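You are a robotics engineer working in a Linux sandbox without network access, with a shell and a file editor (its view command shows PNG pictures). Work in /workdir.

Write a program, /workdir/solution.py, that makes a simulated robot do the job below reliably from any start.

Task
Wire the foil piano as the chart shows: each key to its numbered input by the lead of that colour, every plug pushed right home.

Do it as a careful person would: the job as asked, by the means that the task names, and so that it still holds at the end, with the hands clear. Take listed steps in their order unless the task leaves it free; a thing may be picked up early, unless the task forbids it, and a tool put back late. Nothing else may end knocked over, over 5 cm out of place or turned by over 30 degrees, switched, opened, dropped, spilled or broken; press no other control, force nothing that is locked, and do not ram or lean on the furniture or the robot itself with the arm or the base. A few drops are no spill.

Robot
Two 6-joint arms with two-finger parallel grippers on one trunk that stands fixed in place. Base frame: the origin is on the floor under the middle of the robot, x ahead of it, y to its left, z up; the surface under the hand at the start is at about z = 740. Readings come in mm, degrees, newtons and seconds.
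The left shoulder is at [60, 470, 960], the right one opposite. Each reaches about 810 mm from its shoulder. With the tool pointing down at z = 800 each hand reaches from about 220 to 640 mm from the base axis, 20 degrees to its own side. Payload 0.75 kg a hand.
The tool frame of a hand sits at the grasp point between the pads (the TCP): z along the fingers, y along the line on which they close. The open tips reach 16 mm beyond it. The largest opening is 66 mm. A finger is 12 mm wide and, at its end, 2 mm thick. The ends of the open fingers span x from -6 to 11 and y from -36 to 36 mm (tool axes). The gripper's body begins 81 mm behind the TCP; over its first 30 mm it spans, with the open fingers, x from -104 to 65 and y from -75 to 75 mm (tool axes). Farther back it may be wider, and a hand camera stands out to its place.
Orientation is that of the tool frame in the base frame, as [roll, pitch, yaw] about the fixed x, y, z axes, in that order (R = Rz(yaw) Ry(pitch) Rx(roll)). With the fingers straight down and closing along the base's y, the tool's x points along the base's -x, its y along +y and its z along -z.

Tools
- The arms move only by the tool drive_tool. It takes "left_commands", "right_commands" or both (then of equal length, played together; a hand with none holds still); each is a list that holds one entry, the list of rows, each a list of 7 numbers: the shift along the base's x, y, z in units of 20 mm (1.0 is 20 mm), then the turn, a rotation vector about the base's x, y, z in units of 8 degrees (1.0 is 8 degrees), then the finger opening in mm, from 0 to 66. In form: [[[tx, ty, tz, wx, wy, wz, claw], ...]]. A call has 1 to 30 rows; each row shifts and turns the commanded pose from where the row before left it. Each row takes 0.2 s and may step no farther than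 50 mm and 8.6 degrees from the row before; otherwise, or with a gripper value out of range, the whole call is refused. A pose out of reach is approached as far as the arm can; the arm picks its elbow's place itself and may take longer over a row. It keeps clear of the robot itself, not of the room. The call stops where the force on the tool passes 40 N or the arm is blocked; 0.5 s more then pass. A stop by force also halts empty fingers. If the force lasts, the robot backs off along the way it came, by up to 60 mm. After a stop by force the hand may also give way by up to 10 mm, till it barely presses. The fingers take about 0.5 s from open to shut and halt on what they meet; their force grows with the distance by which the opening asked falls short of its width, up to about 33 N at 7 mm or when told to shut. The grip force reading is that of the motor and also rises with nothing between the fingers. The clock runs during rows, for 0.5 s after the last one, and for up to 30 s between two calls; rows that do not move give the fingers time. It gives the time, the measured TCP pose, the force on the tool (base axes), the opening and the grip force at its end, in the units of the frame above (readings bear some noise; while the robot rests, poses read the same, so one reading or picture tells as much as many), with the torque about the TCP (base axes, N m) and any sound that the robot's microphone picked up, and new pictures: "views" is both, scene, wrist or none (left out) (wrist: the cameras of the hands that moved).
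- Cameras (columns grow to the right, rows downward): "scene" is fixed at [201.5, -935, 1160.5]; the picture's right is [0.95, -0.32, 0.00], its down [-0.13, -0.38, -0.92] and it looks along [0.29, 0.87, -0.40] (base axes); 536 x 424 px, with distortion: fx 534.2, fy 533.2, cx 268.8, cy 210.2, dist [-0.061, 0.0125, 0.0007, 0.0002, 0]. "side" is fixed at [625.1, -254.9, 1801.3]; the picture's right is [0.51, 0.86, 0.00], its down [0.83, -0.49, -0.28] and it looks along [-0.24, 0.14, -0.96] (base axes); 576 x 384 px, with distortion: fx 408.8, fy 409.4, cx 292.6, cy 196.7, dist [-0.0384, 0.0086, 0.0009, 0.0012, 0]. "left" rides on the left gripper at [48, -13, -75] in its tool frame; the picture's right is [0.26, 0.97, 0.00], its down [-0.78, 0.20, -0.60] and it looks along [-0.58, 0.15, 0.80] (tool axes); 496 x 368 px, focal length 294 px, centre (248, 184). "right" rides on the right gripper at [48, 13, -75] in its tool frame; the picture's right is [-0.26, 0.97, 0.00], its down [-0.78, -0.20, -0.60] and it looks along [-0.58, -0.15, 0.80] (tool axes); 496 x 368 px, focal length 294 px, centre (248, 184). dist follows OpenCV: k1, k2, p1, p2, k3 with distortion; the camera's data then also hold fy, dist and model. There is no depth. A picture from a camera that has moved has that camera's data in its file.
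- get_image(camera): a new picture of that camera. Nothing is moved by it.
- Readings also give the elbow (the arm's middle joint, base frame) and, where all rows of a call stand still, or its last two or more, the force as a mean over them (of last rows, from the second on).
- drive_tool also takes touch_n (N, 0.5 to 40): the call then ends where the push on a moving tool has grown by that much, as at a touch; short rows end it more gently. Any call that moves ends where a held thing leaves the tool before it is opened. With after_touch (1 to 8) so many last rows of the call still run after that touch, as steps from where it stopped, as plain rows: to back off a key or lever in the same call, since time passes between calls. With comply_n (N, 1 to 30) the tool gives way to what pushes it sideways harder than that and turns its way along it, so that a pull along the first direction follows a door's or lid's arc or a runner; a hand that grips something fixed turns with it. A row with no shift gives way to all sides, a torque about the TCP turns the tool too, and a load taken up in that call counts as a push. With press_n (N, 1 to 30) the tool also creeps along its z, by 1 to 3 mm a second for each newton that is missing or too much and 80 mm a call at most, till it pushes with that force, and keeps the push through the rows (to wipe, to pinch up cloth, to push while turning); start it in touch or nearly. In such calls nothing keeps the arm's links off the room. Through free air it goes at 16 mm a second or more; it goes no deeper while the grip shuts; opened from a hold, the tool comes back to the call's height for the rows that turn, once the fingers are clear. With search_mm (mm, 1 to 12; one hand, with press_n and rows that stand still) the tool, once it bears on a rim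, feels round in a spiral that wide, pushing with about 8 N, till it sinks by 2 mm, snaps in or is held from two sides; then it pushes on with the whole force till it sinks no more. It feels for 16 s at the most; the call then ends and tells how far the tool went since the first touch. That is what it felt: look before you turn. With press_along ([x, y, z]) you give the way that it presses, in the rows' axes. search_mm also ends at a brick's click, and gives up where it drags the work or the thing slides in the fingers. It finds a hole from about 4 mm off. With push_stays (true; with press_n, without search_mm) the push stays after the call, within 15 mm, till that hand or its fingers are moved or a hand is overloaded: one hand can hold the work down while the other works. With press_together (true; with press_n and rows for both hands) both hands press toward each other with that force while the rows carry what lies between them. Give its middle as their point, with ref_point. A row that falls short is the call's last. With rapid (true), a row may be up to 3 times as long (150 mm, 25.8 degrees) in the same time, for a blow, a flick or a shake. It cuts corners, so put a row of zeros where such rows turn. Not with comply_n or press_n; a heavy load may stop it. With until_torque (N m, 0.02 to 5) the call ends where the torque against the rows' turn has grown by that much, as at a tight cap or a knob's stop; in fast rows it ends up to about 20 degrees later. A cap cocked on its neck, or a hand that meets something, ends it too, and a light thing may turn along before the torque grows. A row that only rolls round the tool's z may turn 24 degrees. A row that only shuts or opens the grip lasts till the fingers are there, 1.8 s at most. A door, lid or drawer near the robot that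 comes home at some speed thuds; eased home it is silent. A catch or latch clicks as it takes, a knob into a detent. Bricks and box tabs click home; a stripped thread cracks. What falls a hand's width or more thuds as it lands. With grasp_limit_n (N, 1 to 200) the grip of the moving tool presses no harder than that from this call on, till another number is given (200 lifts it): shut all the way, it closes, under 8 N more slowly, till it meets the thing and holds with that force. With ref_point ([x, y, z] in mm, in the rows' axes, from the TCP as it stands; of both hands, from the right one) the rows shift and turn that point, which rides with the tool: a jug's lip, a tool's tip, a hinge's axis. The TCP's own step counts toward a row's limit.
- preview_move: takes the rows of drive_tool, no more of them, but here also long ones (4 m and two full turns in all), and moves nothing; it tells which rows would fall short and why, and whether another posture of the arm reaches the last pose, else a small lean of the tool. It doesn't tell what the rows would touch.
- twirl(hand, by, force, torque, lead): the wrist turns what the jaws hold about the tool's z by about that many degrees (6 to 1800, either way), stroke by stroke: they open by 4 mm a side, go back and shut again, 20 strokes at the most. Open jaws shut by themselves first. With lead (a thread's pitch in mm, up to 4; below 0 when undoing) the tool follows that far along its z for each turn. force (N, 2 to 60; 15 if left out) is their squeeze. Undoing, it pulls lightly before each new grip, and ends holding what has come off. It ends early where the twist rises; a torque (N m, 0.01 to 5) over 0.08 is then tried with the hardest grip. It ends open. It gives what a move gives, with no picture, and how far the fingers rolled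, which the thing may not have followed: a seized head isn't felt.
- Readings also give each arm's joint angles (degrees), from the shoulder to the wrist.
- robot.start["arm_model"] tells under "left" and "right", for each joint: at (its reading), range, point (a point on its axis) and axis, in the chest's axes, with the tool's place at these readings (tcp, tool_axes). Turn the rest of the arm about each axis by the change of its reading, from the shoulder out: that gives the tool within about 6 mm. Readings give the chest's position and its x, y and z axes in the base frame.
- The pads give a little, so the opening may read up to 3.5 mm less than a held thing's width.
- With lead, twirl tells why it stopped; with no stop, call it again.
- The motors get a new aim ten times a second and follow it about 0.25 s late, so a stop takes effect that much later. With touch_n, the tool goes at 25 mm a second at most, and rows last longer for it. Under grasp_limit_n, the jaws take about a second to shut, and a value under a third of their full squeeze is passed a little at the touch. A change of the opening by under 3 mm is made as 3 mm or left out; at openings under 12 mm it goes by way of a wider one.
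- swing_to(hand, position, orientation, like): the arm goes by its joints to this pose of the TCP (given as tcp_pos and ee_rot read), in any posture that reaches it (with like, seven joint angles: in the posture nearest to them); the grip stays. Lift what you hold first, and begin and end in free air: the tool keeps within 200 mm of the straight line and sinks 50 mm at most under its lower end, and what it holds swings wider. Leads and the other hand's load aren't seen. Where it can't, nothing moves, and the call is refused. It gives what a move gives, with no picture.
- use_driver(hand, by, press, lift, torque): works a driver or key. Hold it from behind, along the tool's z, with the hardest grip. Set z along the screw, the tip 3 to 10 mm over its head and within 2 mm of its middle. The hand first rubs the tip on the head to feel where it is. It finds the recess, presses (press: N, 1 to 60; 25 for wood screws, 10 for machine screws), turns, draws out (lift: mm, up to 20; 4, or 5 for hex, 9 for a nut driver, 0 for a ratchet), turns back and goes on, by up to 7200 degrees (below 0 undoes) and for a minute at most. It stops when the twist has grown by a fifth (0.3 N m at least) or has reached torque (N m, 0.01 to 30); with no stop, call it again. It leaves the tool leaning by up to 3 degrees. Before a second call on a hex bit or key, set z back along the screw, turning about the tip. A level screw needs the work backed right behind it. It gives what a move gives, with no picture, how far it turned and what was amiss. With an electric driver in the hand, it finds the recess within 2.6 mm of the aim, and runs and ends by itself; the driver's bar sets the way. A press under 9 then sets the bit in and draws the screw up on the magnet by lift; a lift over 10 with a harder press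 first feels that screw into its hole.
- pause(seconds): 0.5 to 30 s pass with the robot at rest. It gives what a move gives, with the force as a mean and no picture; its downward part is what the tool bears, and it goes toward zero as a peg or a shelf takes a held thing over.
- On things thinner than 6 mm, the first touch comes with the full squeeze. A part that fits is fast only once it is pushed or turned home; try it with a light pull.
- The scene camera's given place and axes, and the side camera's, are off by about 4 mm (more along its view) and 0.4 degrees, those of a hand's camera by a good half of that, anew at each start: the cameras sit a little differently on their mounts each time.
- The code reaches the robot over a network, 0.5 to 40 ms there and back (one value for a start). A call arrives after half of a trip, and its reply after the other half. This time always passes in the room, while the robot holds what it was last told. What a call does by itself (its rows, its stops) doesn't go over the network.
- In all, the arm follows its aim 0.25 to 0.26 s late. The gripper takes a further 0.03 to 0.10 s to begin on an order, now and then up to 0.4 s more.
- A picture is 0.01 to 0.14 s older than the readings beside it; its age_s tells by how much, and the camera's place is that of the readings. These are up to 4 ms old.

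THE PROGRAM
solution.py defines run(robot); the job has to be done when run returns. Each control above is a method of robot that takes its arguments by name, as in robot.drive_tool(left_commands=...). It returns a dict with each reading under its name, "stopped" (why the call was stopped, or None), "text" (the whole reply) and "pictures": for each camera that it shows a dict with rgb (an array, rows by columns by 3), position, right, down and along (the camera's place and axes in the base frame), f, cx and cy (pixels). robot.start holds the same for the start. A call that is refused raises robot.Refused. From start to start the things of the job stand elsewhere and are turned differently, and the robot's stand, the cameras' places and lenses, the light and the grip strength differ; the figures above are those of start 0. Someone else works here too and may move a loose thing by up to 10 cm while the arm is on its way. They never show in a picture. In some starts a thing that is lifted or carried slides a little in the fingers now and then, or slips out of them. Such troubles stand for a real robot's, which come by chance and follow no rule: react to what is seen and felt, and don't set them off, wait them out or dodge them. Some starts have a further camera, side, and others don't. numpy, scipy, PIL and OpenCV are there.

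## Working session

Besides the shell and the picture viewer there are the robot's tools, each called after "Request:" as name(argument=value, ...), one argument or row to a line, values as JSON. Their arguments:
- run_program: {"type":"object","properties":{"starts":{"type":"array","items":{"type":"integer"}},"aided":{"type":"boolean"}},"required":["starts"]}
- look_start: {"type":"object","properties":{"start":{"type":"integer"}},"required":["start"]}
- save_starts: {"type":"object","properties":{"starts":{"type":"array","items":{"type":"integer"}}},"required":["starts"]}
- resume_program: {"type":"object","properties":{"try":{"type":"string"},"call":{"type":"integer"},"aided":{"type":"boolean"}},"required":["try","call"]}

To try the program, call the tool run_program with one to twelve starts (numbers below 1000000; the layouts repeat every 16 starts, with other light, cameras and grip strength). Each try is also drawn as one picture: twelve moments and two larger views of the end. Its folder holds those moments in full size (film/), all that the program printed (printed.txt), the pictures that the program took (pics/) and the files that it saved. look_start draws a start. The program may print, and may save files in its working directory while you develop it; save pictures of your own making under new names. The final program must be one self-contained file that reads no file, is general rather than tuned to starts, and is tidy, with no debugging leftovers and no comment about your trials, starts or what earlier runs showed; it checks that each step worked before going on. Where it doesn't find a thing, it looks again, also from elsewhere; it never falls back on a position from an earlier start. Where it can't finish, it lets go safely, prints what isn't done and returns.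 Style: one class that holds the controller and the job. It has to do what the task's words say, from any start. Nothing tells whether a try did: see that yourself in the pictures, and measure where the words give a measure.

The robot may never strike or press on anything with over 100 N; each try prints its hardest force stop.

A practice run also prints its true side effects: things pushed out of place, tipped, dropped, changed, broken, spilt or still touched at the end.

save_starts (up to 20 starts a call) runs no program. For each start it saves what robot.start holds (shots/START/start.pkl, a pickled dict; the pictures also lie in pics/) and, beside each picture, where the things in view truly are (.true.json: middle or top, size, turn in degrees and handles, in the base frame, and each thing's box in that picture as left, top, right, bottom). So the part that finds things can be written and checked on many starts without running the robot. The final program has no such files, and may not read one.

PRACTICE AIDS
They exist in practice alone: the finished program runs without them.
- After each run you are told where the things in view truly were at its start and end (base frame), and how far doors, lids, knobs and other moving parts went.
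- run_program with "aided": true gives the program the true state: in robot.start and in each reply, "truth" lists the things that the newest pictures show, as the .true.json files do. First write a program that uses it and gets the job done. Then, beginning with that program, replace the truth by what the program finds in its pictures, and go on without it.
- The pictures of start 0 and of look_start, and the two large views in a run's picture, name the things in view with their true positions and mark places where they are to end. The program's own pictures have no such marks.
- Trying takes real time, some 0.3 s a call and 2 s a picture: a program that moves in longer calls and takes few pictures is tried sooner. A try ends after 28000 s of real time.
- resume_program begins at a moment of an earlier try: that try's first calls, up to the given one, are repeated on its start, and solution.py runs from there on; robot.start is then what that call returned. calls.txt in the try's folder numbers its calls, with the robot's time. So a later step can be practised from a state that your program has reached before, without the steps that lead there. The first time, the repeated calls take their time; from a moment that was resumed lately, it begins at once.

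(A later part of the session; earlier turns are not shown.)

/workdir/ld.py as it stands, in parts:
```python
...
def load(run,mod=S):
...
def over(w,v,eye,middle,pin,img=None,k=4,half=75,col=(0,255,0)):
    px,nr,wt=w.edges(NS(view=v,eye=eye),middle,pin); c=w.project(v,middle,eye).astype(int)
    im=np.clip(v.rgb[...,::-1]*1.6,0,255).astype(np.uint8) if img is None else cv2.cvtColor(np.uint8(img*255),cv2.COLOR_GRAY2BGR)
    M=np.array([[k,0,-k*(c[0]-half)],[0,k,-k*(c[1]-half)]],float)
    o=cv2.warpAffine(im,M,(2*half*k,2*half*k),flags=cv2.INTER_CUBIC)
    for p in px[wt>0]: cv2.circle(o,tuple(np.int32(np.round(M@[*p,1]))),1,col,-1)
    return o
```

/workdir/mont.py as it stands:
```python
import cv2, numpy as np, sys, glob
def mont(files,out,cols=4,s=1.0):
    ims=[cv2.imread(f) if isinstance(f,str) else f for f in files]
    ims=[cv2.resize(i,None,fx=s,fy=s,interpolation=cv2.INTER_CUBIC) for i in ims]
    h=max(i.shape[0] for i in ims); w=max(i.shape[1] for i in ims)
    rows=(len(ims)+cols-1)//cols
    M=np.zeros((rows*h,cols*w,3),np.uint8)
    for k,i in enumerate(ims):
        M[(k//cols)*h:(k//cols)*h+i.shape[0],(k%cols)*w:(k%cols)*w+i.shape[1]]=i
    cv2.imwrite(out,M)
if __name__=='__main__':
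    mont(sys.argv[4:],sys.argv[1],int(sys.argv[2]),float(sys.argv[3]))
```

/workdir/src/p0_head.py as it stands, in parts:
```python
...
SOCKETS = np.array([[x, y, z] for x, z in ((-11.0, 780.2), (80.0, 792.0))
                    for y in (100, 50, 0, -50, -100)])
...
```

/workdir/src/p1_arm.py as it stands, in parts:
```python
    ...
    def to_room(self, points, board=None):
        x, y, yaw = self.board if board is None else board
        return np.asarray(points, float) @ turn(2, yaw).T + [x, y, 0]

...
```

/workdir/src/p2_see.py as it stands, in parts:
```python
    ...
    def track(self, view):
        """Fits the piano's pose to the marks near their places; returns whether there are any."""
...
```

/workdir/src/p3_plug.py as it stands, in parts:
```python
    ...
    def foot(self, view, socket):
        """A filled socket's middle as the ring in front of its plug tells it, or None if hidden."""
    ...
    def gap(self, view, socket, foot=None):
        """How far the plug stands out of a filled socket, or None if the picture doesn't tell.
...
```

Request:
run_program(
  starts=[5000,5001,5002,5003,5004,5005,5006,5007,5008,5009,5010,5011],
  aided=false,
)

```text
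start 5000: the program ran to its end; ended at 1389 s after 650 calls; force stops 0; side effects: none; picture: runs/032_start5000/film.png
truly, at the start (base frame, mm): red patch lead middle [476.0, 169.0, 743.0]; red plug middle [373.0, 208.0, 746.0], turned 79.0 degrees; red plug middle [366.0, 169.0, 746.0], turned 79.0 degrees; yellow patch lead middle [408.0, 97.0, 743.0]; yellow plug middle [300.0, 117.0, 746.0], turned 90.0 degrees; yellow plug middle [300.0, 77.0, 746.0], turned 90.0 degrees; green patch lead middle [449.0, 329.0, 743.0]; green plug middle [347.0, 289.0, 746.0], turned 122.0 degrees; green plug middle [368.0, 255.0, 746.0], turned 122.0 degrees; blue patch lead middle [533.0, -334.0, 743.0]; blue plug middle [437.0, -387.0, 746.0], turned 129.0 degrees; blue plug middle [462.0, -418.0, 746.0], turned 129.0 degrees; purple patch lead middle [435.0, -305.0, 743.0]; purple plug middle [325.0, -306.0, 746.0], turned 101.0 degrees; purple plug middle [333.0, -345.0, 746.0], turned 101.0 degrees; foil piano middle [444.0, -116.0, 766.0], turned -83.0 degrees
truly, at the end (base frame, mm): red patch lead middle [446.0, -31.0, 819.0]; red plug middle [421.0, -18.0, 792.0], turned 98.0 degrees; red plug middle [517.0, -57.0, 804.0], turned 149.0 degrees; yellow patch lead middle [448.0, -40.0, 813.0]; yellow plug middle [511.0, -7.0, 804.0], turned -142.0 degrees; yellow plug middle [427.0, -68.0, 792.0], turned 98.0 degrees; green patch lead middle [474.0, -73.0, 826.0]; green plug middle [433.0, -117.0, 792.0], turned 75.0 degrees; green plug middle [523.0, -106.0, 804.0], turned 128.0 degrees; blue patch lead middle [498.0, -204.0, 832.0]; blue plug middle [439.0, -167.0, 792.0], turned 89.0 degrees; blue plug middle [536.0, -206.0,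 804.0], turned -151.0 degrees; purple patch lead middle [529.0, -222.0, 812.0]; purple plug middle [530.0, -156.0, 804.0], turned 39.0 degrees; purple plug middle [445.0, -216.0, 792.0], turned 84.0 degrees; small servo middle [316.0, -715.0, 756.0], turned -90.0 degrees
All ten plugs are home.

start 5001: the program ran to its end; ended at 1513 s after 712 calls; force stops 0; side effects: none; picture: runs/032_start5001/film.png
truly, at the start (base frame, mm): red patch lead middle [594.0, 245.0, 743.0]; red plug middle [512.0, 318.0, 746.0], turned 59.0 degrees; red plug middle [491.0, 284.0, 746.0], turned 59.0 degrees; yellow patch lead middle [484.0, 228.0, 743.0]; yellow plug middle [373.0, 245.0, 746.0], turned 101.0 degrees; yellow plug middle [381.0, 205.0, 746.0], turned 101.0 degrees; green patch lead middle [518.0, 440.0, 743.0]; green plug middle [412.0, 411.0, 746.0], turned 116.0 degrees; green plug middle [430.0, 375.0, 746.0], turned 116.0 degrees; blue patch lead middle [525.0, -240.0, 743.0]; blue plug middle [424.0, -283.0, 746.0], turned 123.0 degrees; blue plug middle [445.0, -316.0, 746.0], turned 123.0 degrees; purple patch lead middle [436.0, -237.0, 743.0]; purple plug middle [330.0, -207.0, 746.0], turned 84.0 degrees; purple plug middle [326.0, -247.0, 746.0], turned 84.0 degrees; foil piano middle [452.0, 4.0, 766.0], turned -85.0 degrees
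truly, at the end (base frame, mm): red patch lead middle [491.0, 64.0, 803.0]; red plug middle [528.0, 60.0, 804.0], turned -81.0 degrees; red plug middle [433.0, 103.0, 792.0], turned 103.0 degrees; yellow patch lead middle [465.0, 96.0, 808.0]; yellow plug middle [437.0, 53.0, 792.0], turned 78.0 degrees; yellow plug middle [524.0, 110.0, 804.0], turned -122.0 degrees; green patch lead middle [465.0, 25.0, 824.0]; green plug middle [441.0, 3.0, 792.0], turned 62.0 degrees; green plug middle [532.0, 11.0, 804.0], turned -23.0 degrees; blue patch lead middle [492.0, -32.0, 812.0]; blue plug middle [445.0, -47.0, 792.0], turned -100.0 degrees; blue plug middle [539.0, -89.0, 804.0], turned -113.0 degrees; purple patch lead middle [512.0, -25.0, 817.0]; purple plug middle [536.0, -39.0, 804.0], turned 41.0 degrees; purple plug middle [449.0, -96.0, 792.0], turned 98.0 degrees; small servo middle [366.0, -615.0, 756.0], turned -90.0 degrees
All ten plugs are home.

start 5002: the program ran to its end; ended at 2024 s after 990 calls; force stops 0; side effects: none; picture: runs/032_start5002/film.png
truly, at the start (base frame, mm): red patch lead middle [512.0, 229.0, 743.0]; red plug middle [403.0, 213.0, 746.0], turned 108.0 degrees; red plug middle [415.0, 175.0, 746.0], turned 108.0 degrees; yellow patch lead middle [380.0, 87.0, 743.0]; yellow plug middle [278.0, 128.0, 746.0], turned 79.0 degrees; yellow plug middle [270.0, 89.0, 746.0], turned 79.0 degrees; green patch lead middle [416.0, 376.0, 743.0]; green plug middle [309.0, 351.0, 746.0], turned 114.0 degrees; green plug middle [325.0, 314.0, 746.0], turned 114.0 degrees; blue patch lead middle [558.0, -418.0, 743.0]; blue plug middle [451.0, -444.0, 746.0], turned 114.0 degrees; blue plug middle [467.0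, -480.0, 746.0], turned 114.0 degrees; purple patch lead middle [470.0, -350.0, 743.0]; purple plug middle [367.0, -313.0, 746.0], turned 80.0 degrees; purple plug middle [360.0, -352.0, 746.0], turned 80.0 degrees; foil piano middle [457.0, -115.0, 766.0], turned -80.0 degrees
truly, at the end (base frame, mm): red patch lead middle [484.0, -75.0, 822.0]; red plug middle [427.0, -21.0, 792.0], turned 60.0 degrees; red plug middle [525.0, -55.0, 804.0], turned 146.0 degrees; yellow patch lead middle [513.0, -74.0, 817.0]; yellow plug middle [435.0, -70.0, 792.0], turned 0.0 degrees; yellow plug middle [517.0, -6.0, 804.0], turned 77.0 degrees; green patch lead middle [485.0, -77.0, 836.0]; green plug middle [443.0, -119.0, 792.0], turned 56.0 degrees; green plug middle [533.0, -104.0, 804.0], turned 29.0 degrees; blue patch lead middle [503.0, -177.0, 817.0]; blue plug middle [451.0, -168.0, 792.0], turned 86.0 degrees; blue plug middle [549.0, -203.0, 804.0], turned -105.0 degrees; purple patch lead middle [544.0, -223.0, 819.0]; purple plug middle [541.0, -154.0, 804.0], turned 39.0 degrees; purple plug middle [459.0, -218.0, 792.0], turned 81.0 degrees; small servo middle [316.0, -715.0, 756.0], turned -90.0 degrees
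All ten plugs are home.

start 5003: the program ran to its end; ended at 1561 s after 752 calls; force stops 0; side effects: none; picture: runs/032_start5003/film.png
truly, at the start (base frame, mm): red patch lead middle [497.0, 197.0, 743.0]; red plug middle [413.0, 267.0, 746.0], turned 61.0 degrees; red plug middle [393.0, 232.0, 746.0], turned 60.0 degrees; yellow patch lead middle [446.0, 124.0, 743.0]; yellow plug middle [343.0, 163.0, 746.0], turned 79.0 degrees; yellow plug middle [336.0, 124.0, 746.0], turned 79.0 degrees; green patch lead middle [392.0, 259.0, 743.0]; green plug middle [313.0, 335.0, 746.0], turned 57.0 degrees; green plug middle [291.0, 301.0, 746.0], turned 57.0 degrees; blue patch lead middle [385.0, -415.0, 743.0]; blue plug middle [277.0, -392.0, 746.0], turned 88.0 degrees; blue plug middle [276.0, -432.0, 746.0], turned 88.0 degrees; purple patch lead middle [397.0, -231.0, 743.0]; purple plug middle [292.0, -262.0, 746.0], turned 117.0 degrees; purple plug middle [310.0, -297.0, 746.0], turned 117.0 degrees; foil piano middle [396.0, -80.0, 767.0], turned -93.0 degrees
truly, at the end (base frame, mm): red patch lead middle [434.0, -30.0, 808.0]; red plug middle [389.0, 19.0, 792.0], turned 81.0 degrees; red plug middle [477.0, -36.0, 804.0], turned 68.0 degrees; yellow patch lead middle [438.0, 3.0, 808.0]; yellow plug middle [386.0, -31.0, 792.0], turned 87.0 degrees; yellow plug middle [480.0, 14.0, 804.0], turned 102.0 degrees; green patch lead middle [438.0, -47.0, 827.0]; green plug middle [384.0, -81.0, 792.0], turned 6.0 degrees; green plug middle [475.0, -85.0, 804.0], turned 118.0 degrees; blue patch lead middle [430.0, -131.0, 819.0]; blue plug middle [469.0, -185.0, 804.0], turned 100.0 degrees; blue plug middle [381.0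, -131.0, 792.0], turned 80.0 degrees; purple patch lead middle [421.0, -153.0, 803.0]; purple plug middle [472.0, -135.0, 804.0], turned -48.0 degrees; purple plug middle [378.0, -181.0, 792.0], turned -138.0 degrees; small servo middle [266.0, -665.0, 756.0], turned -90.0 degrees
All ten plugs are home.

start 5004: the program ran to its end; ended at 1723 s after 814 calls; force stops 0; side effects: none; picture: runs/032_start5004/film.png
truly, at the start (base frame, mm): red patch lead middle [558.0, 281.0, 743.0]; red plug middle [444.0, 282.0, 746.0], turned 103.0 degrees; red plug middle [459.0, 244.0, 746.0], turned 95.0 degrees; yellow patch lead middle [412.0, 114.0, 743.0]; yellow plug middle [331.0, 189.0, 746.0], turned 58.0 degrees; yellow plug middle [310.0, 155.0, 746.0], turned 58.0 degrees; green patch lead middle [540.0, 331.0, 744.0]; green plug middle [442.0, 377.0, 746.0], turned 70.0 degrees; green plug middle [430.0, 338.0, 746.0], turned 78.0 degrees; blue patch lead middle [571.0, -322.0, 744.0]; blue plug middle [462.0, -321.0, 746.0], turned 103.0 degrees; blue plug middle [466.0, -363.0, 746.0], turned 100.0 degrees; purple patch lead middle [467.0, -307.0, 743.0]; purple plug middle [359.0, -287.0, 746.0], turned 90.0 degrees; purple plug middle [360.0, -327.0, 746.0], turned 90.0 degrees; foil piano middle [464.0, -52.0, 767.0], turned -94.0 degrees
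truly, at the end (base frame, mm): red patch lead middle [505.0, -4.0, 810.0]; red plug middle [461.0, 49.0, 792.0], turned 70.0 degrees; red plug middle [548.0, -8.0, 804.0], turned 23.0 degrees; yellow patch lead middle [482.0, 27.0, 817.0]; yellow plug middle [458.0, -1.0, 792.0], turned 75.0 degrees; yellow plug middle [552.0, 42.0, 804.0], turned 97.0 degrees; green patch lead middle [487.0, -68.0, 850.0]; green plug middle [544.0, -58.0, 804.0], turned -99.0 degrees; green plug middle [454.0, -51.0, 792.0], turned 60.0 degrees; blue patch lead middle [483.0, -117.0, 805.0]; blue plug middle [537.0, -157.0, 804.0], turned 82.0 degrees; blue plug middle [450.0, -101.0, 792.0], turned 80.0 degrees; purple patch lead middle [489.0, -88.0, 814.0]; purple plug middle [541.0, -108.0, 803.0], turned 46.0 degrees; purple plug middle [446.0, -151.0, 792.0], turned 80.0 degrees; small servo middle [316.0, -665.0, 756.0], turned -90.0 degrees
All ten plugs are home.

start 5005: the program ran to its end; ended at 1582 s after 750 calls; force stops 0; side effects: none; picture: runs/032_start5005/film.png
truly, at the start (base frame, mm): red patch lead middle [590.0, 177.0, 743.0]; red plug middle [502.0, 242.0, 746.0], turned 64.0 degrees; red plug middle [484.0, 206.0, 746.0], turned 64.0 degrees; yellow patch lead middle [475.0, 195.0, 744.0]; yellow plug middle [364.0, 201.0, 746.0], turned 105.0 degrees; yellow plug middle [375.0, 162.0, 746.0], turned 105.0 degrees; green patch lead middle [514.0, 383.0, 743.0]; green plug middle [407.0, 358.0, 746.0], turned 114.0 degrees; green plug middle [423.0, 322.0, 746.0], turned 114.0 degrees; blue patch lead middle [452.0, -402.0, 743.0]; blue plug middle [359.0, -343.0, 746.0], turned 68.0 degrees; blue plug middle [344.0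, -380.0, 746.0], turned 68.0 degrees; purple patch lead middle [580.0, -332.0, 743.0]; purple plug middle [482.0, -284.0, 746.0], turned 74.0 degrees; purple plug middle [471.0, -322.0, 746.0], turned 74.0 degrees; foil piano middle [482.0, -79.0, 766.0], turned -91.0 degrees
truly, at the end (base frame, mm): red patch lead middle [518.0, -13.0, 831.0]; red plug middle [471.0, 21.0, 792.0], turned 80.0 degrees; red plug middle [562.0, -31.0, 804.0], turned 101.0 degrees; yellow patch lead middle [492.0, 0.0, 817.0]; yellow plug middle [471.0, -30.0, 792.0], turned 57.0 degrees; yellow plug middle [562.0, 19.0, 804.0], turned 110.0 degrees; green patch lead middle [514.0, -59.0, 819.0]; green plug middle [470.0, -80.0, 792.0], turned 10.0 degrees; green plug middle [561.0, -80.0, 804.0], turned 100.0 degrees; blue patch lead middle [525.0, -125.0, 808.0]; blue plug middle [560.0, -181.0, 804.0], turned 83.0 degrees; blue plug middle [470.0, -129.0, 792.0], turned 79.0 degrees; purple patch lead middle [554.0, -195.0, 816.0]; purple plug middle [561.0, -131.0, 804.0], turned 48.0 degrees; purple plug middle [469.0, -179.0, 792.0], turned 75.0 degrees; small servo middle [366.0, -665.0, 756.0], turned -90.0 degrees
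All ten plugs are home.

start 5006: the program ran to its end; ended at 1622 s after 788 calls; force stops 0; side effects: none; picture: runs/032_start5006/film.png
truly, at the start (base frame, mm): red patch lead middle [532.0, 252.0, 743.0]; red plug middle [427.0, 284.0, 746.0], turned 83.0 degrees; red plug middle [422.0, 244.0, 746.0], turned 83.0 degrees; yellow patch lead middle [399.0, 209.0, 743.0]; yellow plug middle [294.0, 244.0, 746.0], turned 85.0 degrees; yellow plug middle [290.0, 204.0, 746.0], turned 85.0 degrees; green patch lead middle [399.0, 335.0, 743.0]; green plug middle [313.0, 401.0, 746.0], turned 60.0 degrees; green plug middle [293.0, 366.0, 746.0], turned 60.0 degrees; blue patch lead middle [574.0, -352.0, 743.0]; blue plug middle [469.0, -319.0, 746.0], turned 83.0 degrees; blue plug middle [464.0, -359.0, 746.0], turned 83.0 degrees; purple patch lead middle [410.0, -199.0, 743.0]; purple plug middle [301.0, -184.0, 746.0], turned 93.0 degrees; purple plug middle [303.0, -224.0, 746.0], turned 93.0 degrees; foil piano middle [408.0, -18.0, 766.0], turned -89.0 degrees
truly, at the end (base frame, mm): red patch lead middle [424.0, 28.0, 818.0]; red plug middle [488.0, 34.0, 804.0], turned -22.0 degrees; red plug middle [396.0, 82.0, 792.0], turned 99.0 degrees; yellow patch lead middle [453.0, 37.0, 808.0]; yellow plug middle [397.0, 32.0, 792.0], turned 105.0 degrees; yellow plug middle [487.0, 84.0, 804.0], turned -135.0 degrees; green patch lead middle [430.0, -31.0, 832.0]; green plug middle [398.0, -18.0, 792.0], turned -138.0 degrees; green plug middle [489.0, -16.0, 804.0], turned -17.0 degrees; blue patch lead middle [451.0, -68.0, 817.0]; blue plug middle [490.0, -117.0, 804.0], turned 47.0 degrees; blue plug middle [398.0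, -68.0, 792.0], turned 97.0 degrees; purple patch lead middle [459.0, -64.0, 810.0]; purple plug middle [489.0, -66.0, 804.0], turned 45.0 degrees; purple plug middle [399.0, -118.0, 792.0], turned 95.0 degrees; small servo middle [316.0, -615.0, 756.0], turned -90.0 degrees
All ten plugs are home.

start 5007: the program ran to its end; ended at 1378 s after 660 calls; force stops 0; side effects: none; picture: runs/032_start5007/film.png
truly, at the start (base frame, mm): red patch lead middle [508.0, 291.0, 743.0]; red plug middle [404.0, 328.0, 746.0], turned 81.0 degrees; red plug middle [398.0, 289.0, 746.0], turned 81.0 degrees; yellow patch lead middle [414.0, 249.0, 743.0]; yellow plug middle [301.0, 255.0, 746.0], turned 112.0 degrees; yellow plug middle [316.0, 218.0, 746.0], turned 112.0 degrees; green patch lead middle [439.0, 474.0, 743.0]; green plug middle [335.0, 438.0, 746.0], turned 119.0 degrees; green plug middle [354.0, 404.0, 746.0], turned 119.0 degrees; blue patch lead middle [488.0, -254.0, 743.0]; blue plug middle [383.0, -288.0, 746.0], turned 118.0 degrees; blue plug middle [402.0, -323.0, 746.0], turned 118.0 degrees; purple patch lead middle [541.0, -190.0, 744.0]; purple plug middle [430.0, -169.0, 746.0], turned 90.0 degrees; purple plug middle [435.0, -211.0, 746.0], turned 89.0 degrees; foil piano middle [435.0, 3.0, 766.0], turned -86.0 degrees
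truly, at the end (base frame, mm): red patch lead middle [468.0, 53.0, 815.0]; red plug middle [417.0, 102.0, 792.0], turned 79.0 degrees; red plug middle [511.0, 59.0, 804.0], turned 133.0 degrees; yellow patch lead middle [463.0, 89.0, 815.0]; yellow plug middle [421.0, 52.0, 792.0], turned 80.0 degrees; yellow plug middle [507.0, 109.0, 804.0], turned -119.0 degrees; green patch lead middle [459.0, 20.0, 815.0]; green plug middle [425.0, 2.0, 792.0], turned 81.0 degrees; green plug middle [516.0, 10.0, 804.0], turned -75.0 degrees; blue patch lead middle [478.0, -81.0, 829.0]; blue plug middle [428.0, -47.0, 792.0], turned 109.0 degrees; blue plug middle [523.0, -90.0, 804.0], turned -140.0 degrees; purple patch lead middle [515.0, -102.0, 813.0]; purple plug middle [519.0, -40.0, 804.0], turned 39.0 degrees; purple plug middle [432.0, -97.0, 792.0], turned 87.0 degrees; small servo middle [316.0, -615.0, 756.0], turned -90.0 degrees
All ten plugs are home.

start 5008: the program ran to its end; ended at 1710 s after 774 calls; force stops 0; side effects: none; picture: runs/032_start5008/film.png
truly, at the start (base frame, mm): red patch lead middle [581.0, 135.0, 743.0]; red plug middle [478.0, 173.0, 746.0], turned 80.0 degrees; red plug middle [471.0, 134.0, 746.0], turned 80.0 degrees; yellow patch lead middle [452.0, 32.0, 743.0]; yellow plug middle [359.0, 89.0, 746.0], turned 69.0 degrees; yellow plug middle [344.0, 52.0, 746.0], turned 69.0 degrees; green patch lead middle [443.0, 263.0, 743.0]; green plug middle [338.0, 231.0, 746.0], turned 117.0 degrees; green plug middle [356.0, 196.0, 746.0], turned 117.0 degrees; blue patch lead middle [544.0, -499.0, 743.0]; blue plug middle [451.0, -439.0, 746.0], turned 67.0 degrees; blue plug middle [436.0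, -475.0, 746.0], turned 67.0 degrees; purple patch lead middle [485.0, -388.0, 743.0]; purple plug middle [375.0, -386.0, 746.0], turned 99.0 degrees; purple plug middle [382.0, -425.0, 746.0], turned 99.0 degrees; foil piano middle [509.0, -148.0, 767.0], turned -84.0 degrees
truly, at the end (base frame, mm): red patch lead middle [548.0, -60.0, 828.0]; red plug middle [487.0, -50.0, 792.0], turned 3.0 degrees; red plug middle [582.0, -91.0, 804.0], turned 147.0 degrees; yellow patch lead middle [548.0, -56.0, 811.0]; yellow plug middle [578.0, -42.0, 804.0], turned -124.0 degrees; yellow plug middle [492.0, -100.0, 792.0], turned 106.0 degrees; green patch lead middle [536.0, -83.0, 844.0]; green plug middle [497.0, -150.0, 792.0], turned 138.0 degrees; green plug middle [588.0, -141.0, 804.0], turned 147.0 degrees; blue patch lead middle [550.0, -216.0, 822.0]; blue plug middle [597.0, -241.0, 804.0], turned 27.0 degrees; blue plug middle [502.0, -200.0, 792.0], turned 81.0 degrees; purple patch lead middle [555.0, -192.0, 803.0]; purple plug middle [592.0, -191.0, 804.0], turned 39.0 degrees; purple plug middle [506.0, -249.0, 792.0], turned 95.0 degrees; small servo middle [366.0, -765.0, 756.0], turned -90.0 degrees
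All ten plugs are home.

start 5009: the program ran to its end; ended at 1472 s after 673 calls; force stops 0; side effects: none; picture: runs/032_start5009/film.png
truly, at the start (base frame, mm): red patch lead middle [569.0, 294.0, 744.0]; red plug middle [462.0, 306.0, 749.0], turned 95.0 degrees; red plug middle [461.0, 262.0, 746.0], turned 100.0 degrees; yellow patch lead middle [407.0, 287.0, 743.0]; yellow plug middle [301.0, 256.0, 746.0], turned 117.0 degrees; yellow plug middle [319.0, 220.0, 746.0], turned 117.0 degrees; green patch lead middle [555.0, 400.0, 743.0]; green plug middle [454.0, 415.0, 746.0], turned 89.0 degrees; green plug middle [440.0, 379.0, 746.0], turned 98.0 degrees; blue patch lead middle [555.0, -301.0, 743.0]; blue plug middle [449.0, -270.0, 746.0], turned 84.0 degrees; blue plug middle [445.0, -310.0, 746.0], turned 84.0 degrees; purple patch lead middle [527.0, -229.0, 743.0]; purple plug middle [426.0, -185.0, 746.0], turned 77.0 degrees; purple plug middle [417.0, -224.0, 746.0], turned 77.0 degrees; foil piano middle [403.0, -1.0, 766.0], turned -94.0 degrees
truly, at the end (base frame, mm): red patch lead middle [482.0, 51.0, 822.0]; red plug middle [399.0, 100.0, 792.0], turned 90.0 degrees; red plug middle [486.0, 43.0, 804.0], turned 105.0 degrees; yellow patch lead middle [491.0, 59.0, 824.0]; yellow plug middle [395.0, 50.0, 792.0], turned 94.0 degrees; yellow plug middle [489.0, 93.0, 804.0], turned 85.0 degrees; green patch lead middle [428.0, 0.0, 811.0]; green plug middle [482.0, -6.0, 804.0], turned -103.0 degrees; green plug middle [392.0, 0.0, 794.0], turned 80.0 degrees; blue patch lead middle [449.0, -50.0, 815.0]; blue plug middle [475.0, -106.0, 804.0], turned 83.0 degrees; blue plug middle [388.0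, -50.0, 792.0], turned 86.0 degrees; purple patch lead middle [472.0, -116.0, 810.0]; purple plug middle [479.0, -56.0, 804.0], turned 49.0 degrees; purple plug middle [385.0, -100.0, 792.0], turned 75.0 degrees; small servo middle [316.0, -615.0, 756.0], turned -90.0 degrees
All ten plugs are home.

start 5010: the program ran to its end; ended at 1689 s after 808 calls; force stops 0; side effects: none; picture: runs/032_start5010/film.png
truly, at the start (base frame, mm): red patch lead middle [457.0, 213.0, 743.0]; red plug middle [350.0, 194.0, 746.0], turned 113.0 degrees; red plug middle [362.0, 155.0, 746.0], turned 112.0 degrees; yellow patch lead middle [514.0, 9.0, 743.0]; yellow plug middle [406.0, 32.0, 746.0], turned 89.0 degrees; yellow plug middle [405.0, -8.0, 746.0], turned 89.0 degrees; green patch lead middle [534.0, 279.0, 744.0]; green plug middle [423.0, 287.0, 746.0], turned 97.0 degrees; green plug middle [430.0, 240.0, 747.0], turned 101.0 degrees; blue patch lead middle [444.0, -517.0, 744.0]; blue plug middle [346.0, -466.0, 746.0], turned 74.0 degrees; blue plug middle [334.0, -505.0, 746.0], turned 72.0 degrees; purple patch lead middle [388.0, -447.0, 743.0]; purple plug middle [301.0, -372.0, 746.0], turned 59.0 degrees; purple plug middle [289.0, -412.0, 746.0], turned 56.0 degrees; foil piano middle [438.0, -179.0, 766.0], turned -87.0 degrees
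truly, at the end (base frame, mm): red patch lead middle [477.0, -77.0, 825.0]; red plug middle [516.0, -126.0, 804.0], turned -122.0 degrees; red plug middle [422.0, -80.0, 792.0], turned 16.0 degrees; yellow patch lead middle [485.0, -103.0, 817.0]; yellow plug middle [513.0, -76.0, 804.0], turned -65.0 degrees; yellow plug middle [425.0, -130.0, 792.0], turned 85.0 degrees; green patch lead middle [465.0, -160.0, 817.0]; green plug middle [518.0, -176.0, 804.0], turned -81.0 degrees; green plug middle [427.0, -180.0, 792.0], turned 99.0 degrees; blue patch lead middle [473.0, -246.0, 817.0]; blue plug middle [522.0, -276.0, 804.0], turned 98.0 degrees; blue plug middle [429.0, -230.0, 792.0], turned 70.0 degrees; purple patch lead middle [515.0, -293.0, 820.0]; purple plug middle [520.0, -226.0, 804.0], turned 30.0 degrees; purple plug middle [431.0, -280.0, 792.0], turned 84.0 degrees; small servo middle [316.0, -765.0, 756.0], turned -90.0 degrees
All ten plugs are home.

start 5011: the program ran to its end; ended at 1386 s after 649 calls; force stops 0; side effects: none; picture: runs/032_start5011/film.png
truly, at the start (base frame, mm): red patch lead middle [434.0, 254.0, 743.0]; red plug middle [326.0, 276.0, 746.0], turned 89.0 degrees; red plug middle [325.0, 236.0, 746.0], turned 89.0 degrees; yellow patch lead middle [431.0, 129.0, 743.0]; yellow plug middle [341.0, 191.0, 746.0], turned 65.0 degrees; yellow plug middle [324.0, 155.0, 746.0], turned 64.0 degrees; green patch lead middle [525.0, 373.0, 743.0]; green plug middle [415.0, 360.0, 746.0], turned 107.0 degrees; green plug middle [427.0, 322.0, 746.0], turned 107.0 degrees; blue patch lead middle [430.0, -311.0, 743.0]; blue plug middle [323.0, -332.0, 746.0], turned 115.0 degrees; blue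 plug middle [336.0, -370.0, 746.0], turned 111.0 degrees; purple patch lead middle [450.0, -233.0, 743.0]; purple plug middle [331.0, -243.0, 746.0], turned 104.0 degrees; purple plug middle [360.0, -272.0, 746.0], turned 99.0 degrees; foil piano middle [423.0, -64.0, 767.0], turned -85.0 degrees
truly, at the end (base frame, mm): red patch lead middle [443.0, -25.0, 809.0]; red plug middle [404.0, 35.0, 792.0], turned 110.0 degrees; red plug middle [498.0, -8.0, 804.0], turned 104.0 degrees; yellow patch lead middle [425.0, 16.0, 817.0]; yellow plug middle [408.0, -15.0, 792.0], turned 77.0 degrees; yellow plug middle [495.0, 42.0, 804.0], turned 130.0 degrees; green patch lead middle [446.0, -57.0, 834.0]; green plug middle [412.0, -65.0, 792.0], turned 79.0 degrees; green plug middle [502.0, -58.0, 804.0], turned 56.0 degrees; blue patch lead middle [494.0, -108.0, 835.0]; blue plug middle [510.0, -157.0, 804.0], turned 31.0 degrees; blue plug middle [416.0, -115.0, 792.0], turned 107.0 degrees; purple patch lead middle [468.0, -107.0, 805.0]; purple plug middle [419.0, -165.0, 792.0], turned 82.0 degrees; purple plug middle [506.0, -108.0, 804.0], turned -123.0 degrees; small servo middle [316.0, -665.0, 756.0], turned -90.0 degrees
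All ten plugs are home.
```

Request:
save_starts(
  starts=[5009],
)

```text
shots/5009: start.pkl, pics/000_scene.true.json, pics/000_right.true.json, pics/000_left.true.json, pics/000_side.true.json
```

```bash
cd /workdir && cat rebuild.py cs.py; ls runs/032_start5009 | head -20; ls runs/032_start5009/pics | wc -l; head -c 600 runs/032_start5009/calls.txt; sed -n 110,156p src/p3_plug.py
```

```text
# rebuild.py RUN START : log.pkl of a run of the plain program, from its pictures
import sys,glob,json,pickle,cv2,numpy as np,importlib.util
run,start=sys.argv[1:3]; d='runs/%s_start%s'%(run,start)
sp=importlib.util.spec_from_file_location('m',d+'/solution.py'); m=importlib.util.module_from_spec(sp); sp.loader.exec_module(m)
fs=sorted((f for f in glob.glob(d+'/pics/*.png') if not f.split('/')[-1].startswith('000_')),key=lambda f:int(f.split('/')[-1].split('_')[0]))
calls=[int(l.split()[0]) for l in open(d+'/calls.txt') if 'get_image' in l]
class R:
    start=pickle.load(open('shots/%s/start.pkl'%start,'rb')); i=0
    def get_image(r,camera):
        f=fs[r.i]; r.i+=1; assert camera in f,(camera,f)
        return {'pictures':{camera:dict(json.load(open(f[:-3]+'json')),rgb=cv2.imread(f)[...,::-1].copy())}}
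class W(m.PianoWirer):
    def travel(s,*a,**k): return True
    def park(s,h): pass
r=R(); w=W(r); print(w.get_bearings(),r.i,w.board,w.error)
r.i=0; L=[]
for i,f in enumerate(fs):
    v=w.snap('left' if 'left' in f else 'right'); L.append(dict(vars(v),rgb=None,gray=None,n=i,call=calls[i],filled={},board=w.board,truth=None,grip=None))
pickle.dump(({k:getattr(w,k) for k in ('error','board','mount','shoulder','filled','white','former_boards','labels')},L),open(d+'/log.pkl','wb'))
import sys,glob,cv2,numpy as np
d,out,t0,t1,cols,sc=sys.argv[1],sys.argv[2],float(sys.argv[3]),float(sys.argv[4]),int(sys.argv[5]),float(sys.argv[6])
calls=[l.split() for l in open('runs/%s/calls.txt'%d)]
ts=[float(c[1]) for c in calls if c[3]=='get_image']
fs=sorted((f for f in glob.glob('runs/%s/pics/*.png'%d) if not f.split('/')[-1].startswith('000_')),key=lambda f:int(f.split('/')[-1].split('_')[0]))
print(len(ts),len(fs))
ims=[]
for i,(t,f) in enumerate(zip(ts,fs[len(fs)-len(ts):])):
    if t0<=t<=t1:
        im=cv2.resize(cv2.imread(f),None,fx=sc,fy=sc,interpolation=cv2.INTER_AREA)
        cv2.putText(im,'%d %ds %s'%(i,t,f.split('_')[-1][0]),(2,12),0,0.45,(0,255,255),1); ims.append(im)
while len(ims)%cols: ims.append(ims[0]*0)
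cv2.imwrite(out,np.vstack([np.hstack(ims[i:i+cols]) for i in range(0,len(ims),cols)]))
calls.txt
film
film.png
pics
printed.txt
solution.py
264
1 4.0 s drive_tool
2 6.5 s drive_tool
3 6.5 s get_image
4 9.1 s drive_tool
5 9.1 s get_image
6 11.5 s drive_tool
7 11.5 s get_image
8 14.8 s drive_tool
9 14.8 s get_image
10 17.8 s drive_tool
11 19.1 s drive_tool
12 19.1 s get_image
13 23.5 s drive_tool
14 23.5 s get_image
15 27.5 s drive_tool
16 28.9 s drive_tool
17 28.9 s get_image
18 33.5 s drive_tool
19 33.5 s get_image
20 38.1 s drive_tool
21 39.5 s drive_tool
22 39.5 s get_image
23 43.3 s drive_tool
24 43.4 s get_image
25 47.5 s drive_tool
26 47.6 s get_image
27 52.6 s drive_tool
28 54.1 s drive_tool
29 54.1 s get_image
30 57.8 s drive_t        return x, quality * np.clip(0.8 + 0.8 * (cone - metal) / (body + 1), 0, 1)

    def ground(self, point):
        """Height of the table or the piano under a point."""
        x, y, _ = self.to_board(point)
        if abs(y) < 127 and (-45 < x < 2 or 45 < x < 134):
            return SOCKETS[0 if x < 0 else 5, 2]
        return BOARD_Z if max(abs(x), abs(y)) < BOARD_HALF else TABLE_Z

    def table_shot(self, view, colour):
        """A shot for fit_plug with the plugs that are already in their sockets blanked out."""
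        clear = self.clear(view)
        for socket, owner in self.filled.items():
            if owner == colour:
                foot = self.to_room(SOCKETS[socket])
                ends = np.int32(self.project(view, np.array([foot, foot + 38 * UP])))
                width = min(200, int(18 * view.focal / norm(foot + 20 * UP - view.eye[0])))
                cv2.line(clear, tuple(ends[0]), tuple(ends[1]), 0, width)
        return self.shot(view, view.eye, colour, clear)

    @staticmethod
    def lying_shape(x):
        return x[:3], turn(2, x[3]) @ turn(1, x[4])[:, 0]

    def refine(self, shot, middle, yaw):
        """The lying plug that fits a shot best near this guess, either way round."""
        spread = np.array([6, 6, 4, 15, 8])
        fits = (self.fit_plug(shot, self.lying_shape, np.r_[middle, way, 0], spread, reaches)
                for way in (yaw, yaw + 180) for reaches in ((6, 3.5, 2), (3, 2, 2)))
        x, quality = max(fits, key=lambda fit: fit[1])
        middle, pin = self.lying_shape(x)
        return SimpleNamespace(middle=middle, pin=pin, quality=quality)

    def foot(self, view, socket):
        """A filled socket's middle as the ring in front of its plug tells it, or None if hidden."""
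        middle, key = self.to_room(SOCKETS[socket]), socket < 5
        ways = turn(2, bearing(view.eye[0] - middle) + np.arange(-90, 91, 7.5))[..., 0]
        shifts = np.arange(-2.4, 2.5, 0.15)
        places = middle + list(itertools.product(shifts, shifts, [0]))
        layers = np.float32(np.dstack([view.gray, abs(self.chroma(view))]))
        inside, outside = (self.sample(layers, self.project(view, places[:, None] + radius * ways))
                           for radius in ((7.1, 8.3) if key else (7.6, 8.8)))
        step = (inside - outside)[..., 0] / (inside + outside + 10)[..., 0] * (-2.5 if key else 1)
        score = (step * np.clip(3 - inside[..., 1] / 0.15, 0, 1)).mean(1)
        return places[score.argmax()] if score.max() > 0.27 else None

    def gap(self, view, socket, foot=None):
```

```bash
cd /workdir && python rebuild.py 032 5009 | tail -1 | cut -c1-100; python cs.py 032_start5009 v/a.png 1130 1480 6 0.48; cat ld.py
```

```text
        2.15500388e+00, -3.28002091e-03, -1.89157416e-01, -2.42763990e-02])}
128 128
import pickle,numpy as np,glob,sys,importlib,types,cv2,json
sys.path.insert(0,'/workdir')
import solution as S
from types import SimpleNamespace as NS
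from mont import mont
np.set_printoptions(precision=1,suppress=True,linewidth=200)
def load(run,mod=S):
    d=glob.glob('/workdir/runs/%s*'%run)[0] if not run.startswith('/') else run
    d=('/workdir/runs/'+run) if glob.glob('/workdir/runs/'+run) else d
    st,L=pickle.load(open(d+'/log.pkl','rb'))
    w=mod.PianoWirer.__new__(mod.PianoWirer); w.sightings=[]; w.lying={}; w.labels={}; w.say=lambda *a:None; w.__dict__.update(st)
    V=[NS(**v) for v in L]
    fs=sorted((f for f in glob.glob(d+'/pics/*.png') if not f.split('/')[-1].startswith('000_') and ('left' in f or 'right' in f)),key=lambda f:int(f.split('/')[-1].split('_')[0]))
    fs=fs[len(fs)-len(V):]
    for i,v in enumerate(V):
        v.eye=w.eye_in_room(v.hand,v.joints)
        if v.rgb is None: v.file=fs[i]; v.rgb=cv2.imread(fs[i])[...,::-1].copy()
        v.gray=cv2.cvtColor(v.rgb,cv2.COLOR_RGB2GRAY).astype(np.float32)
    return w,V
def over(w,v,eye,middle,pin,img=None,k=4,half=75,col=(0,255,0)):
    px,nr,wt=w.edges(NS(view=v,eye=eye),middle,pin); c=w.project(v,middle,eye).astype(int)
    im=np.clip(v.rgb[...,::-1]*1.6,0,255).astype(np.uint8) if img is None else cv2.cvtColor(np.uint8(img*255),cv2.COLOR_GRAY2BGR)
    M=np.array([[k,0,-k*(c[0]-half)],[0,k,-k*(c[1]-half)]],float)
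    o=cv2.warpAffine(im,M,(2*half*k,2*half*k),flags=cv2.INTER_CUBIC)
    for p in px[wt>0]: cv2.circle(o,tuple(np.int32(np.round(M@[*p,1]))),1,col,-1)
    return o
```

View /workdir/v/a.png

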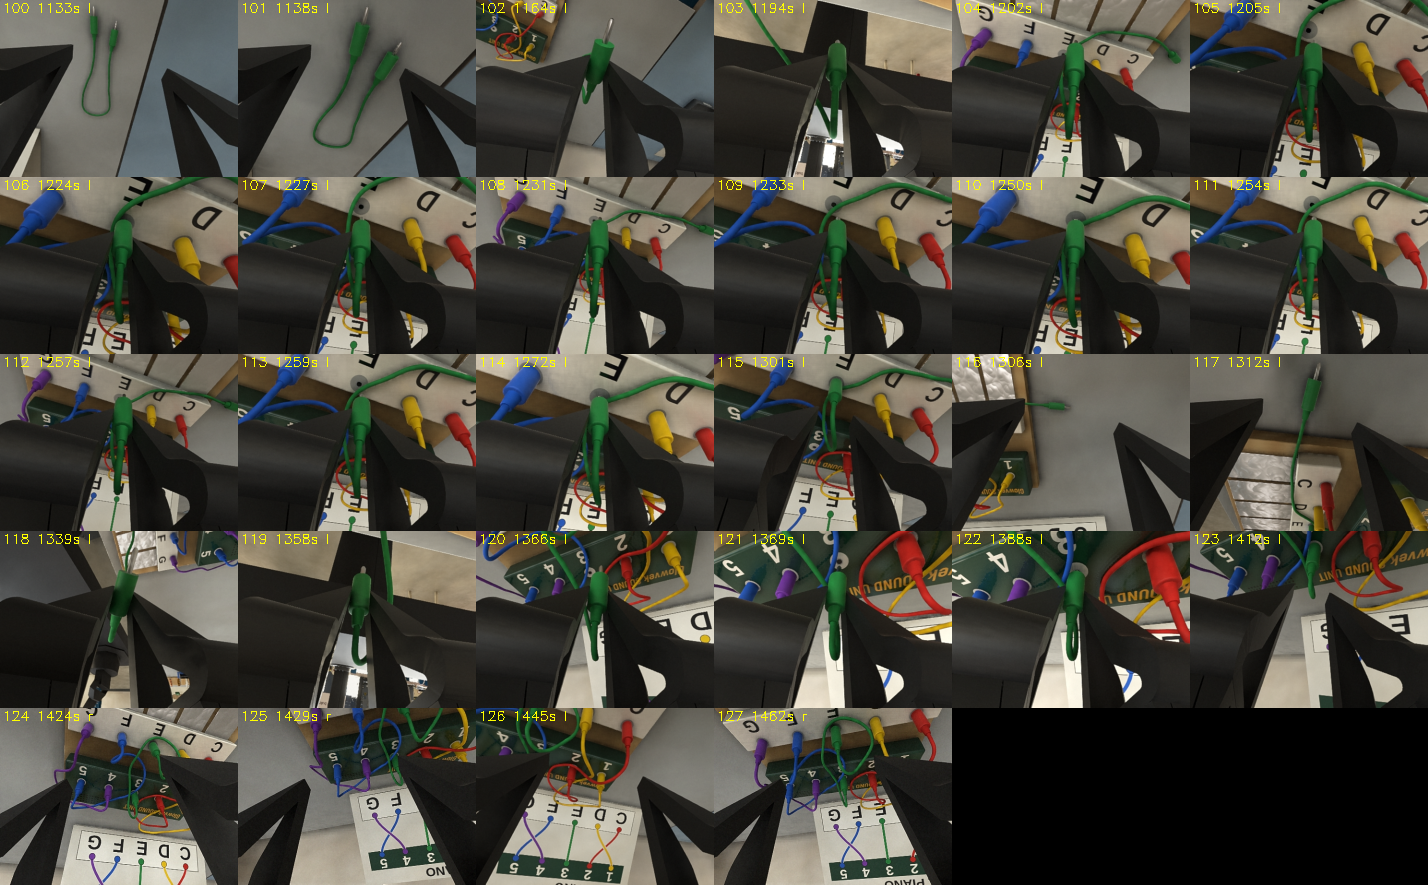

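```bash
cd /workdir && cat > t70.py <<'E'
from ld import *
w,V=load('032_start5009')
w.filled={0:'red',1:'yellow',3:'blue',4:'purple',5:'yellow',6:'red',8:'purple',9:'blue'}
w.home=set()
for i in (112,113): w.track(V[i])
w.filled[2]='green'
ims=[]
for i in (114,115,124,125,127):
    v=V[i]; 
    if i>120: w.filled[7]='green'
    print(i,w.track(v),w.board); f=w.foot(v,2); g=w.gap(v,2,f); print('  foot',None if f is None else f-w.to_room(S.SOCKETS[2]),'gap',g,'rough',w.gap(v,2))
    m=(w.to_room(S.SOCKETS[2]) if f is None else f)+((g or 0)+13.5)*S.UP
    ims.append(over(w,v,v.eye,m,-S.UP,k=5,half=45))
mont(ims,'v/a.png',3,1.0)
E
python t70.py
```

```text
114 False [407.2  -4.4  -4.6]
  foot [-0.4  0.1  0. ] gap 8.400969527943042 rough 8.58712516680408Traceback (most recent call last):
  File "/workdir/t70.py", line 13, in <module>
    ims.append(over(w,v,v.eye,m,-S.UP,k=5,half=45))
               ~~~~^^^^^^^^^^^^^^^^^^^^^^^^^^^^^^^
  File "/workdir/ld.py", line 21, in over
    px,nr,wt=w.edges(NS(view=v,eye=eye),middle,pin); c=w.project(v,middle,eye).astype(int)
             ~~~~~~~^^^^^^^^^^^^^^^^^^^^^^^^^^^^^^^
  File "/workdir/solution.py", line 738, in edges
    shown = shot.counted * np.clip(np.where(inner, 4 * sight - 0.3, 1), 0, 1)
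            ^^^^^^^^^^^^
AttributeError: 'types.SimpleNamespace' object has no attribute 'counted'
```

View /workdir/v/a.png

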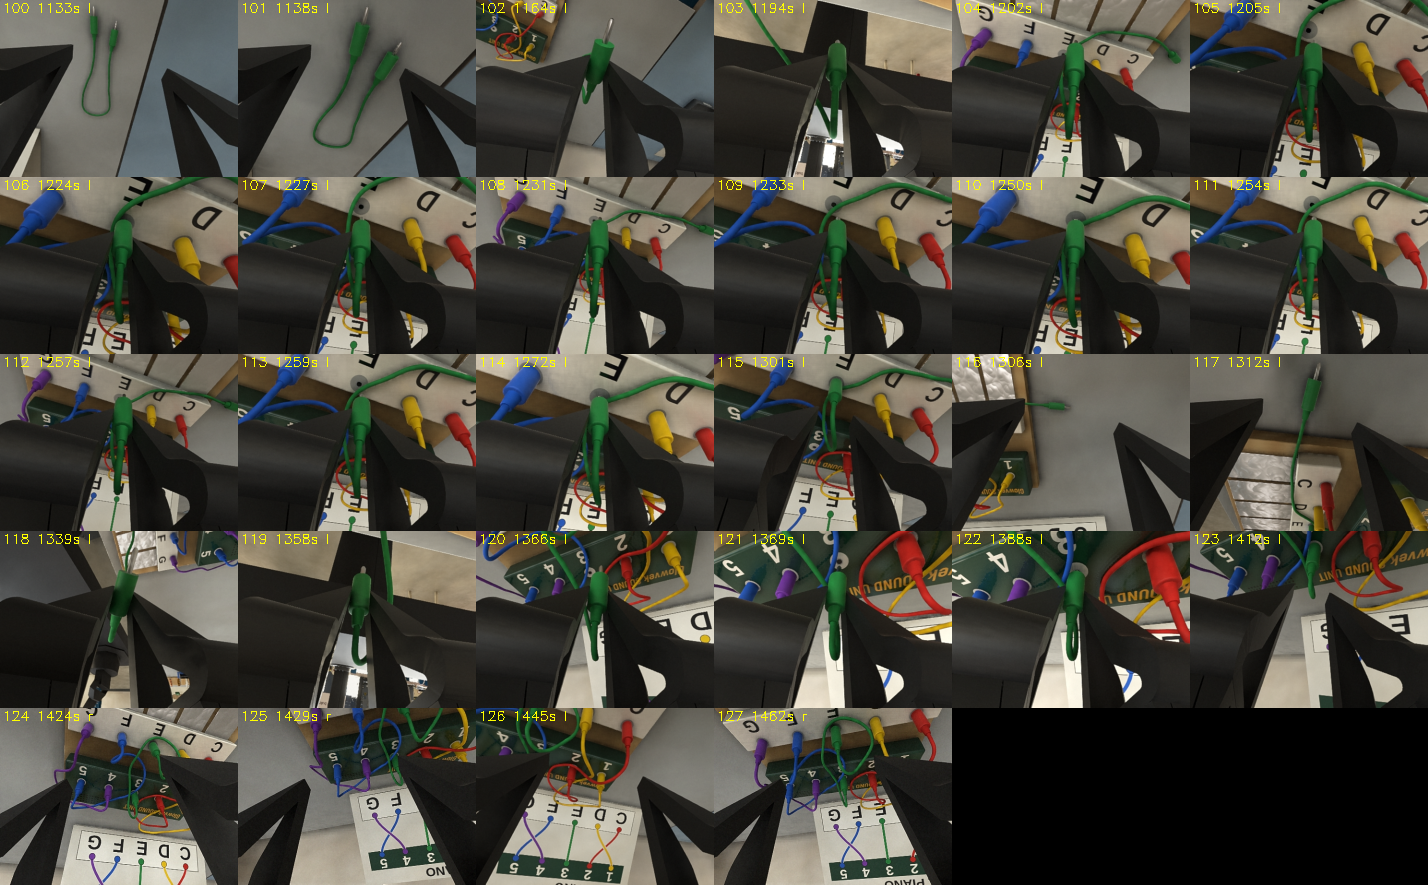

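```bash
cd /workdir && sed -i 's/NS(view=v,eye=eye),middle,pin)/w.shot(v,eye,"red",w.clear(v),True),middle,pin)/' ld.py && sed -i 's/(114,115,124,125,127)/(114,115,127)/' t70.py && python t70.py && sed -n 38,109p src/p3_plug.py
```

```text
114 False [407.2  -4.4  -4.6]
  foot [-0.4  0.1  0. ] gap 8.400969527943042 rough 8.58712516680408
115 True [407.1  -4.3  -4.6]
  foot [-0.1 -0.   0. ] gap 0.2937259444270382 rough -0.5656560902884921
127 True [407.4  -4.6  -4.7]
  foot [0.  0.1 0. ] gap 1.5870362470539243 rough 0.9136903863499305
                return wiring
            readings.append(wiring)
        return None

    # ---------------------------------------------------------------- the plugs

    def shot(self, view, eye, colour, clear, sunk=False):
        """What fitting a plug needs of a picture; the pin of a sunk plug is out of sight."""
        layers = [self.tint(view, colour), cv2.GaussianBlur(view.gray, (0, 0), 0.5), clear]
        return SimpleNamespace(view=view, eye=eye, layers=np.dstack(layers),
                               counted=EDGES[:, 0] <= (BODY_HALF if sunk else PIN_TIP))

    def edges(self, shot, middle, pin):
        """Pixels, outward normals and weights of a plug's EDGES; middle and pin may be stacks."""
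        ahead = ((shot.eye[0] - middle) * pin).sum(-1, keepdims=True)
        toward = shot.eye[0] - middle - ahead * pin
        frame = np.stack([pin, np.cross(pin, unit(toward)), unit(toward)], -2)
        along, radius, across, face, inner, _, weight = EDGES.T
        sight = (ahead - along) * face / norm(toward)[..., None]
        depth = np.where(face == 0, radius ** 2 / norm(toward)[..., None],
                         np.sqrt(radius ** 2 - across ** 2) * np.where(sight > 9 * inner, -1, 1))
        local = np.stack(np.broadcast_arrays(along, across, depth), -1)
        tangent = np.where(face[:, None] == 0, [1.0, 0, 0], np.cross([1.0, 0, 0], local))
        outward = np.stack([face, np.sign(across) * (face == 0), 0 * face], -1)
        pixels, onward, outward = (
            self.project(shot.view, middle[..., None, :] + (local + 0.1 * more) @ frame, shot.eye)
            for more in (0, tangent, outward))
        normals = unit(onward - pixels)[..., ::-1] * [1, -1]
        normals *= np.sign(((outward - pixels) * normals).sum(-1, keepdims=True))
        shown = shot.counted * np.clip(np.where(inner, 4 * sight - 0.3, 1), 0, 1)
        return pixels, normals, weight * shown

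    def contrast(self, shot, pixels, normals, steps):
        """How steeply the picture changes across each edge at these steps along its normal."""
        inside, outside = (
            self.sample(shot.layers, pixels[..., None, :] + (steps + side)[:, None]
                        * normals[..., None, :]) for side in (-0.9, 0.9))
        level = np.maximum(inside, outside).max(-2, keepdims=True) + 12
        tint, gray, _ = np.moveaxis((inside - outside) / level, -1, 0)
        return np.where(EDGES[:, 5:6], tint, abs(gray)), inside[..., len(steps) // 2, 2] > 0.9

    def fit_plug(self, shot, shape, start, spread, reaches):
        """Fits a plug to the edges in a shot; returns the unknowns and the fit's quality.

        shape turns the unknowns, expected within spread of start, into middle and pin direction.
        The quality is the share of edges found, less if the pin's end shows the cone's colour.
        """
        x = np.array(start, float)
        for reach in reaches:
            pixels, normals, weights = self.edges(shot, *shape(x))
            steps = np.arange(-reach, reach + 0.1, 0.2)
            fall, shown = self.contrast(shot, pixels, normals, steps)
            best = (fall * np.exp(-(steps / reach) ** 2 / 2)).argmax(1)
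            found = pixels + steps[best, None] * normals
            trust = np.clip(fall[np.arange(len(best)), best] / 0.12 - 0.4, 0, 1) * shown

            def offsets(x):
                return ((self.edges(shot, *shape(x))[0] - found) * normals).sum(1)

            def misfit(x):
                off = offsets(x) / (0.2 + reach / 5)
                return np.r_[np.sqrt(weights) * trust * off / np.sqrt(1 + (off / 2) ** 2),
                             (x - start) / spread]

            x = least_squares(misfit, x, x_scale=spread, max_nfev=8).x
        outline = weights * EDGES[:, 5]
        hit = (abs(offsets(x)) < 1.1) & (trust > 0.4)
        quality = outline @ hit / max(outline @ shown, 0.6 * outline.sum())
        middle, pin = shape(x)
        axis = middle + np.linspace([-23, -8, 19], [-18, 8, 26], 6)[..., None] * pin
        cone, body, metal = self.sample(
            shot.layers[..., 0], self.project(shot.view, axis, shot.eye)).mean(0)
```

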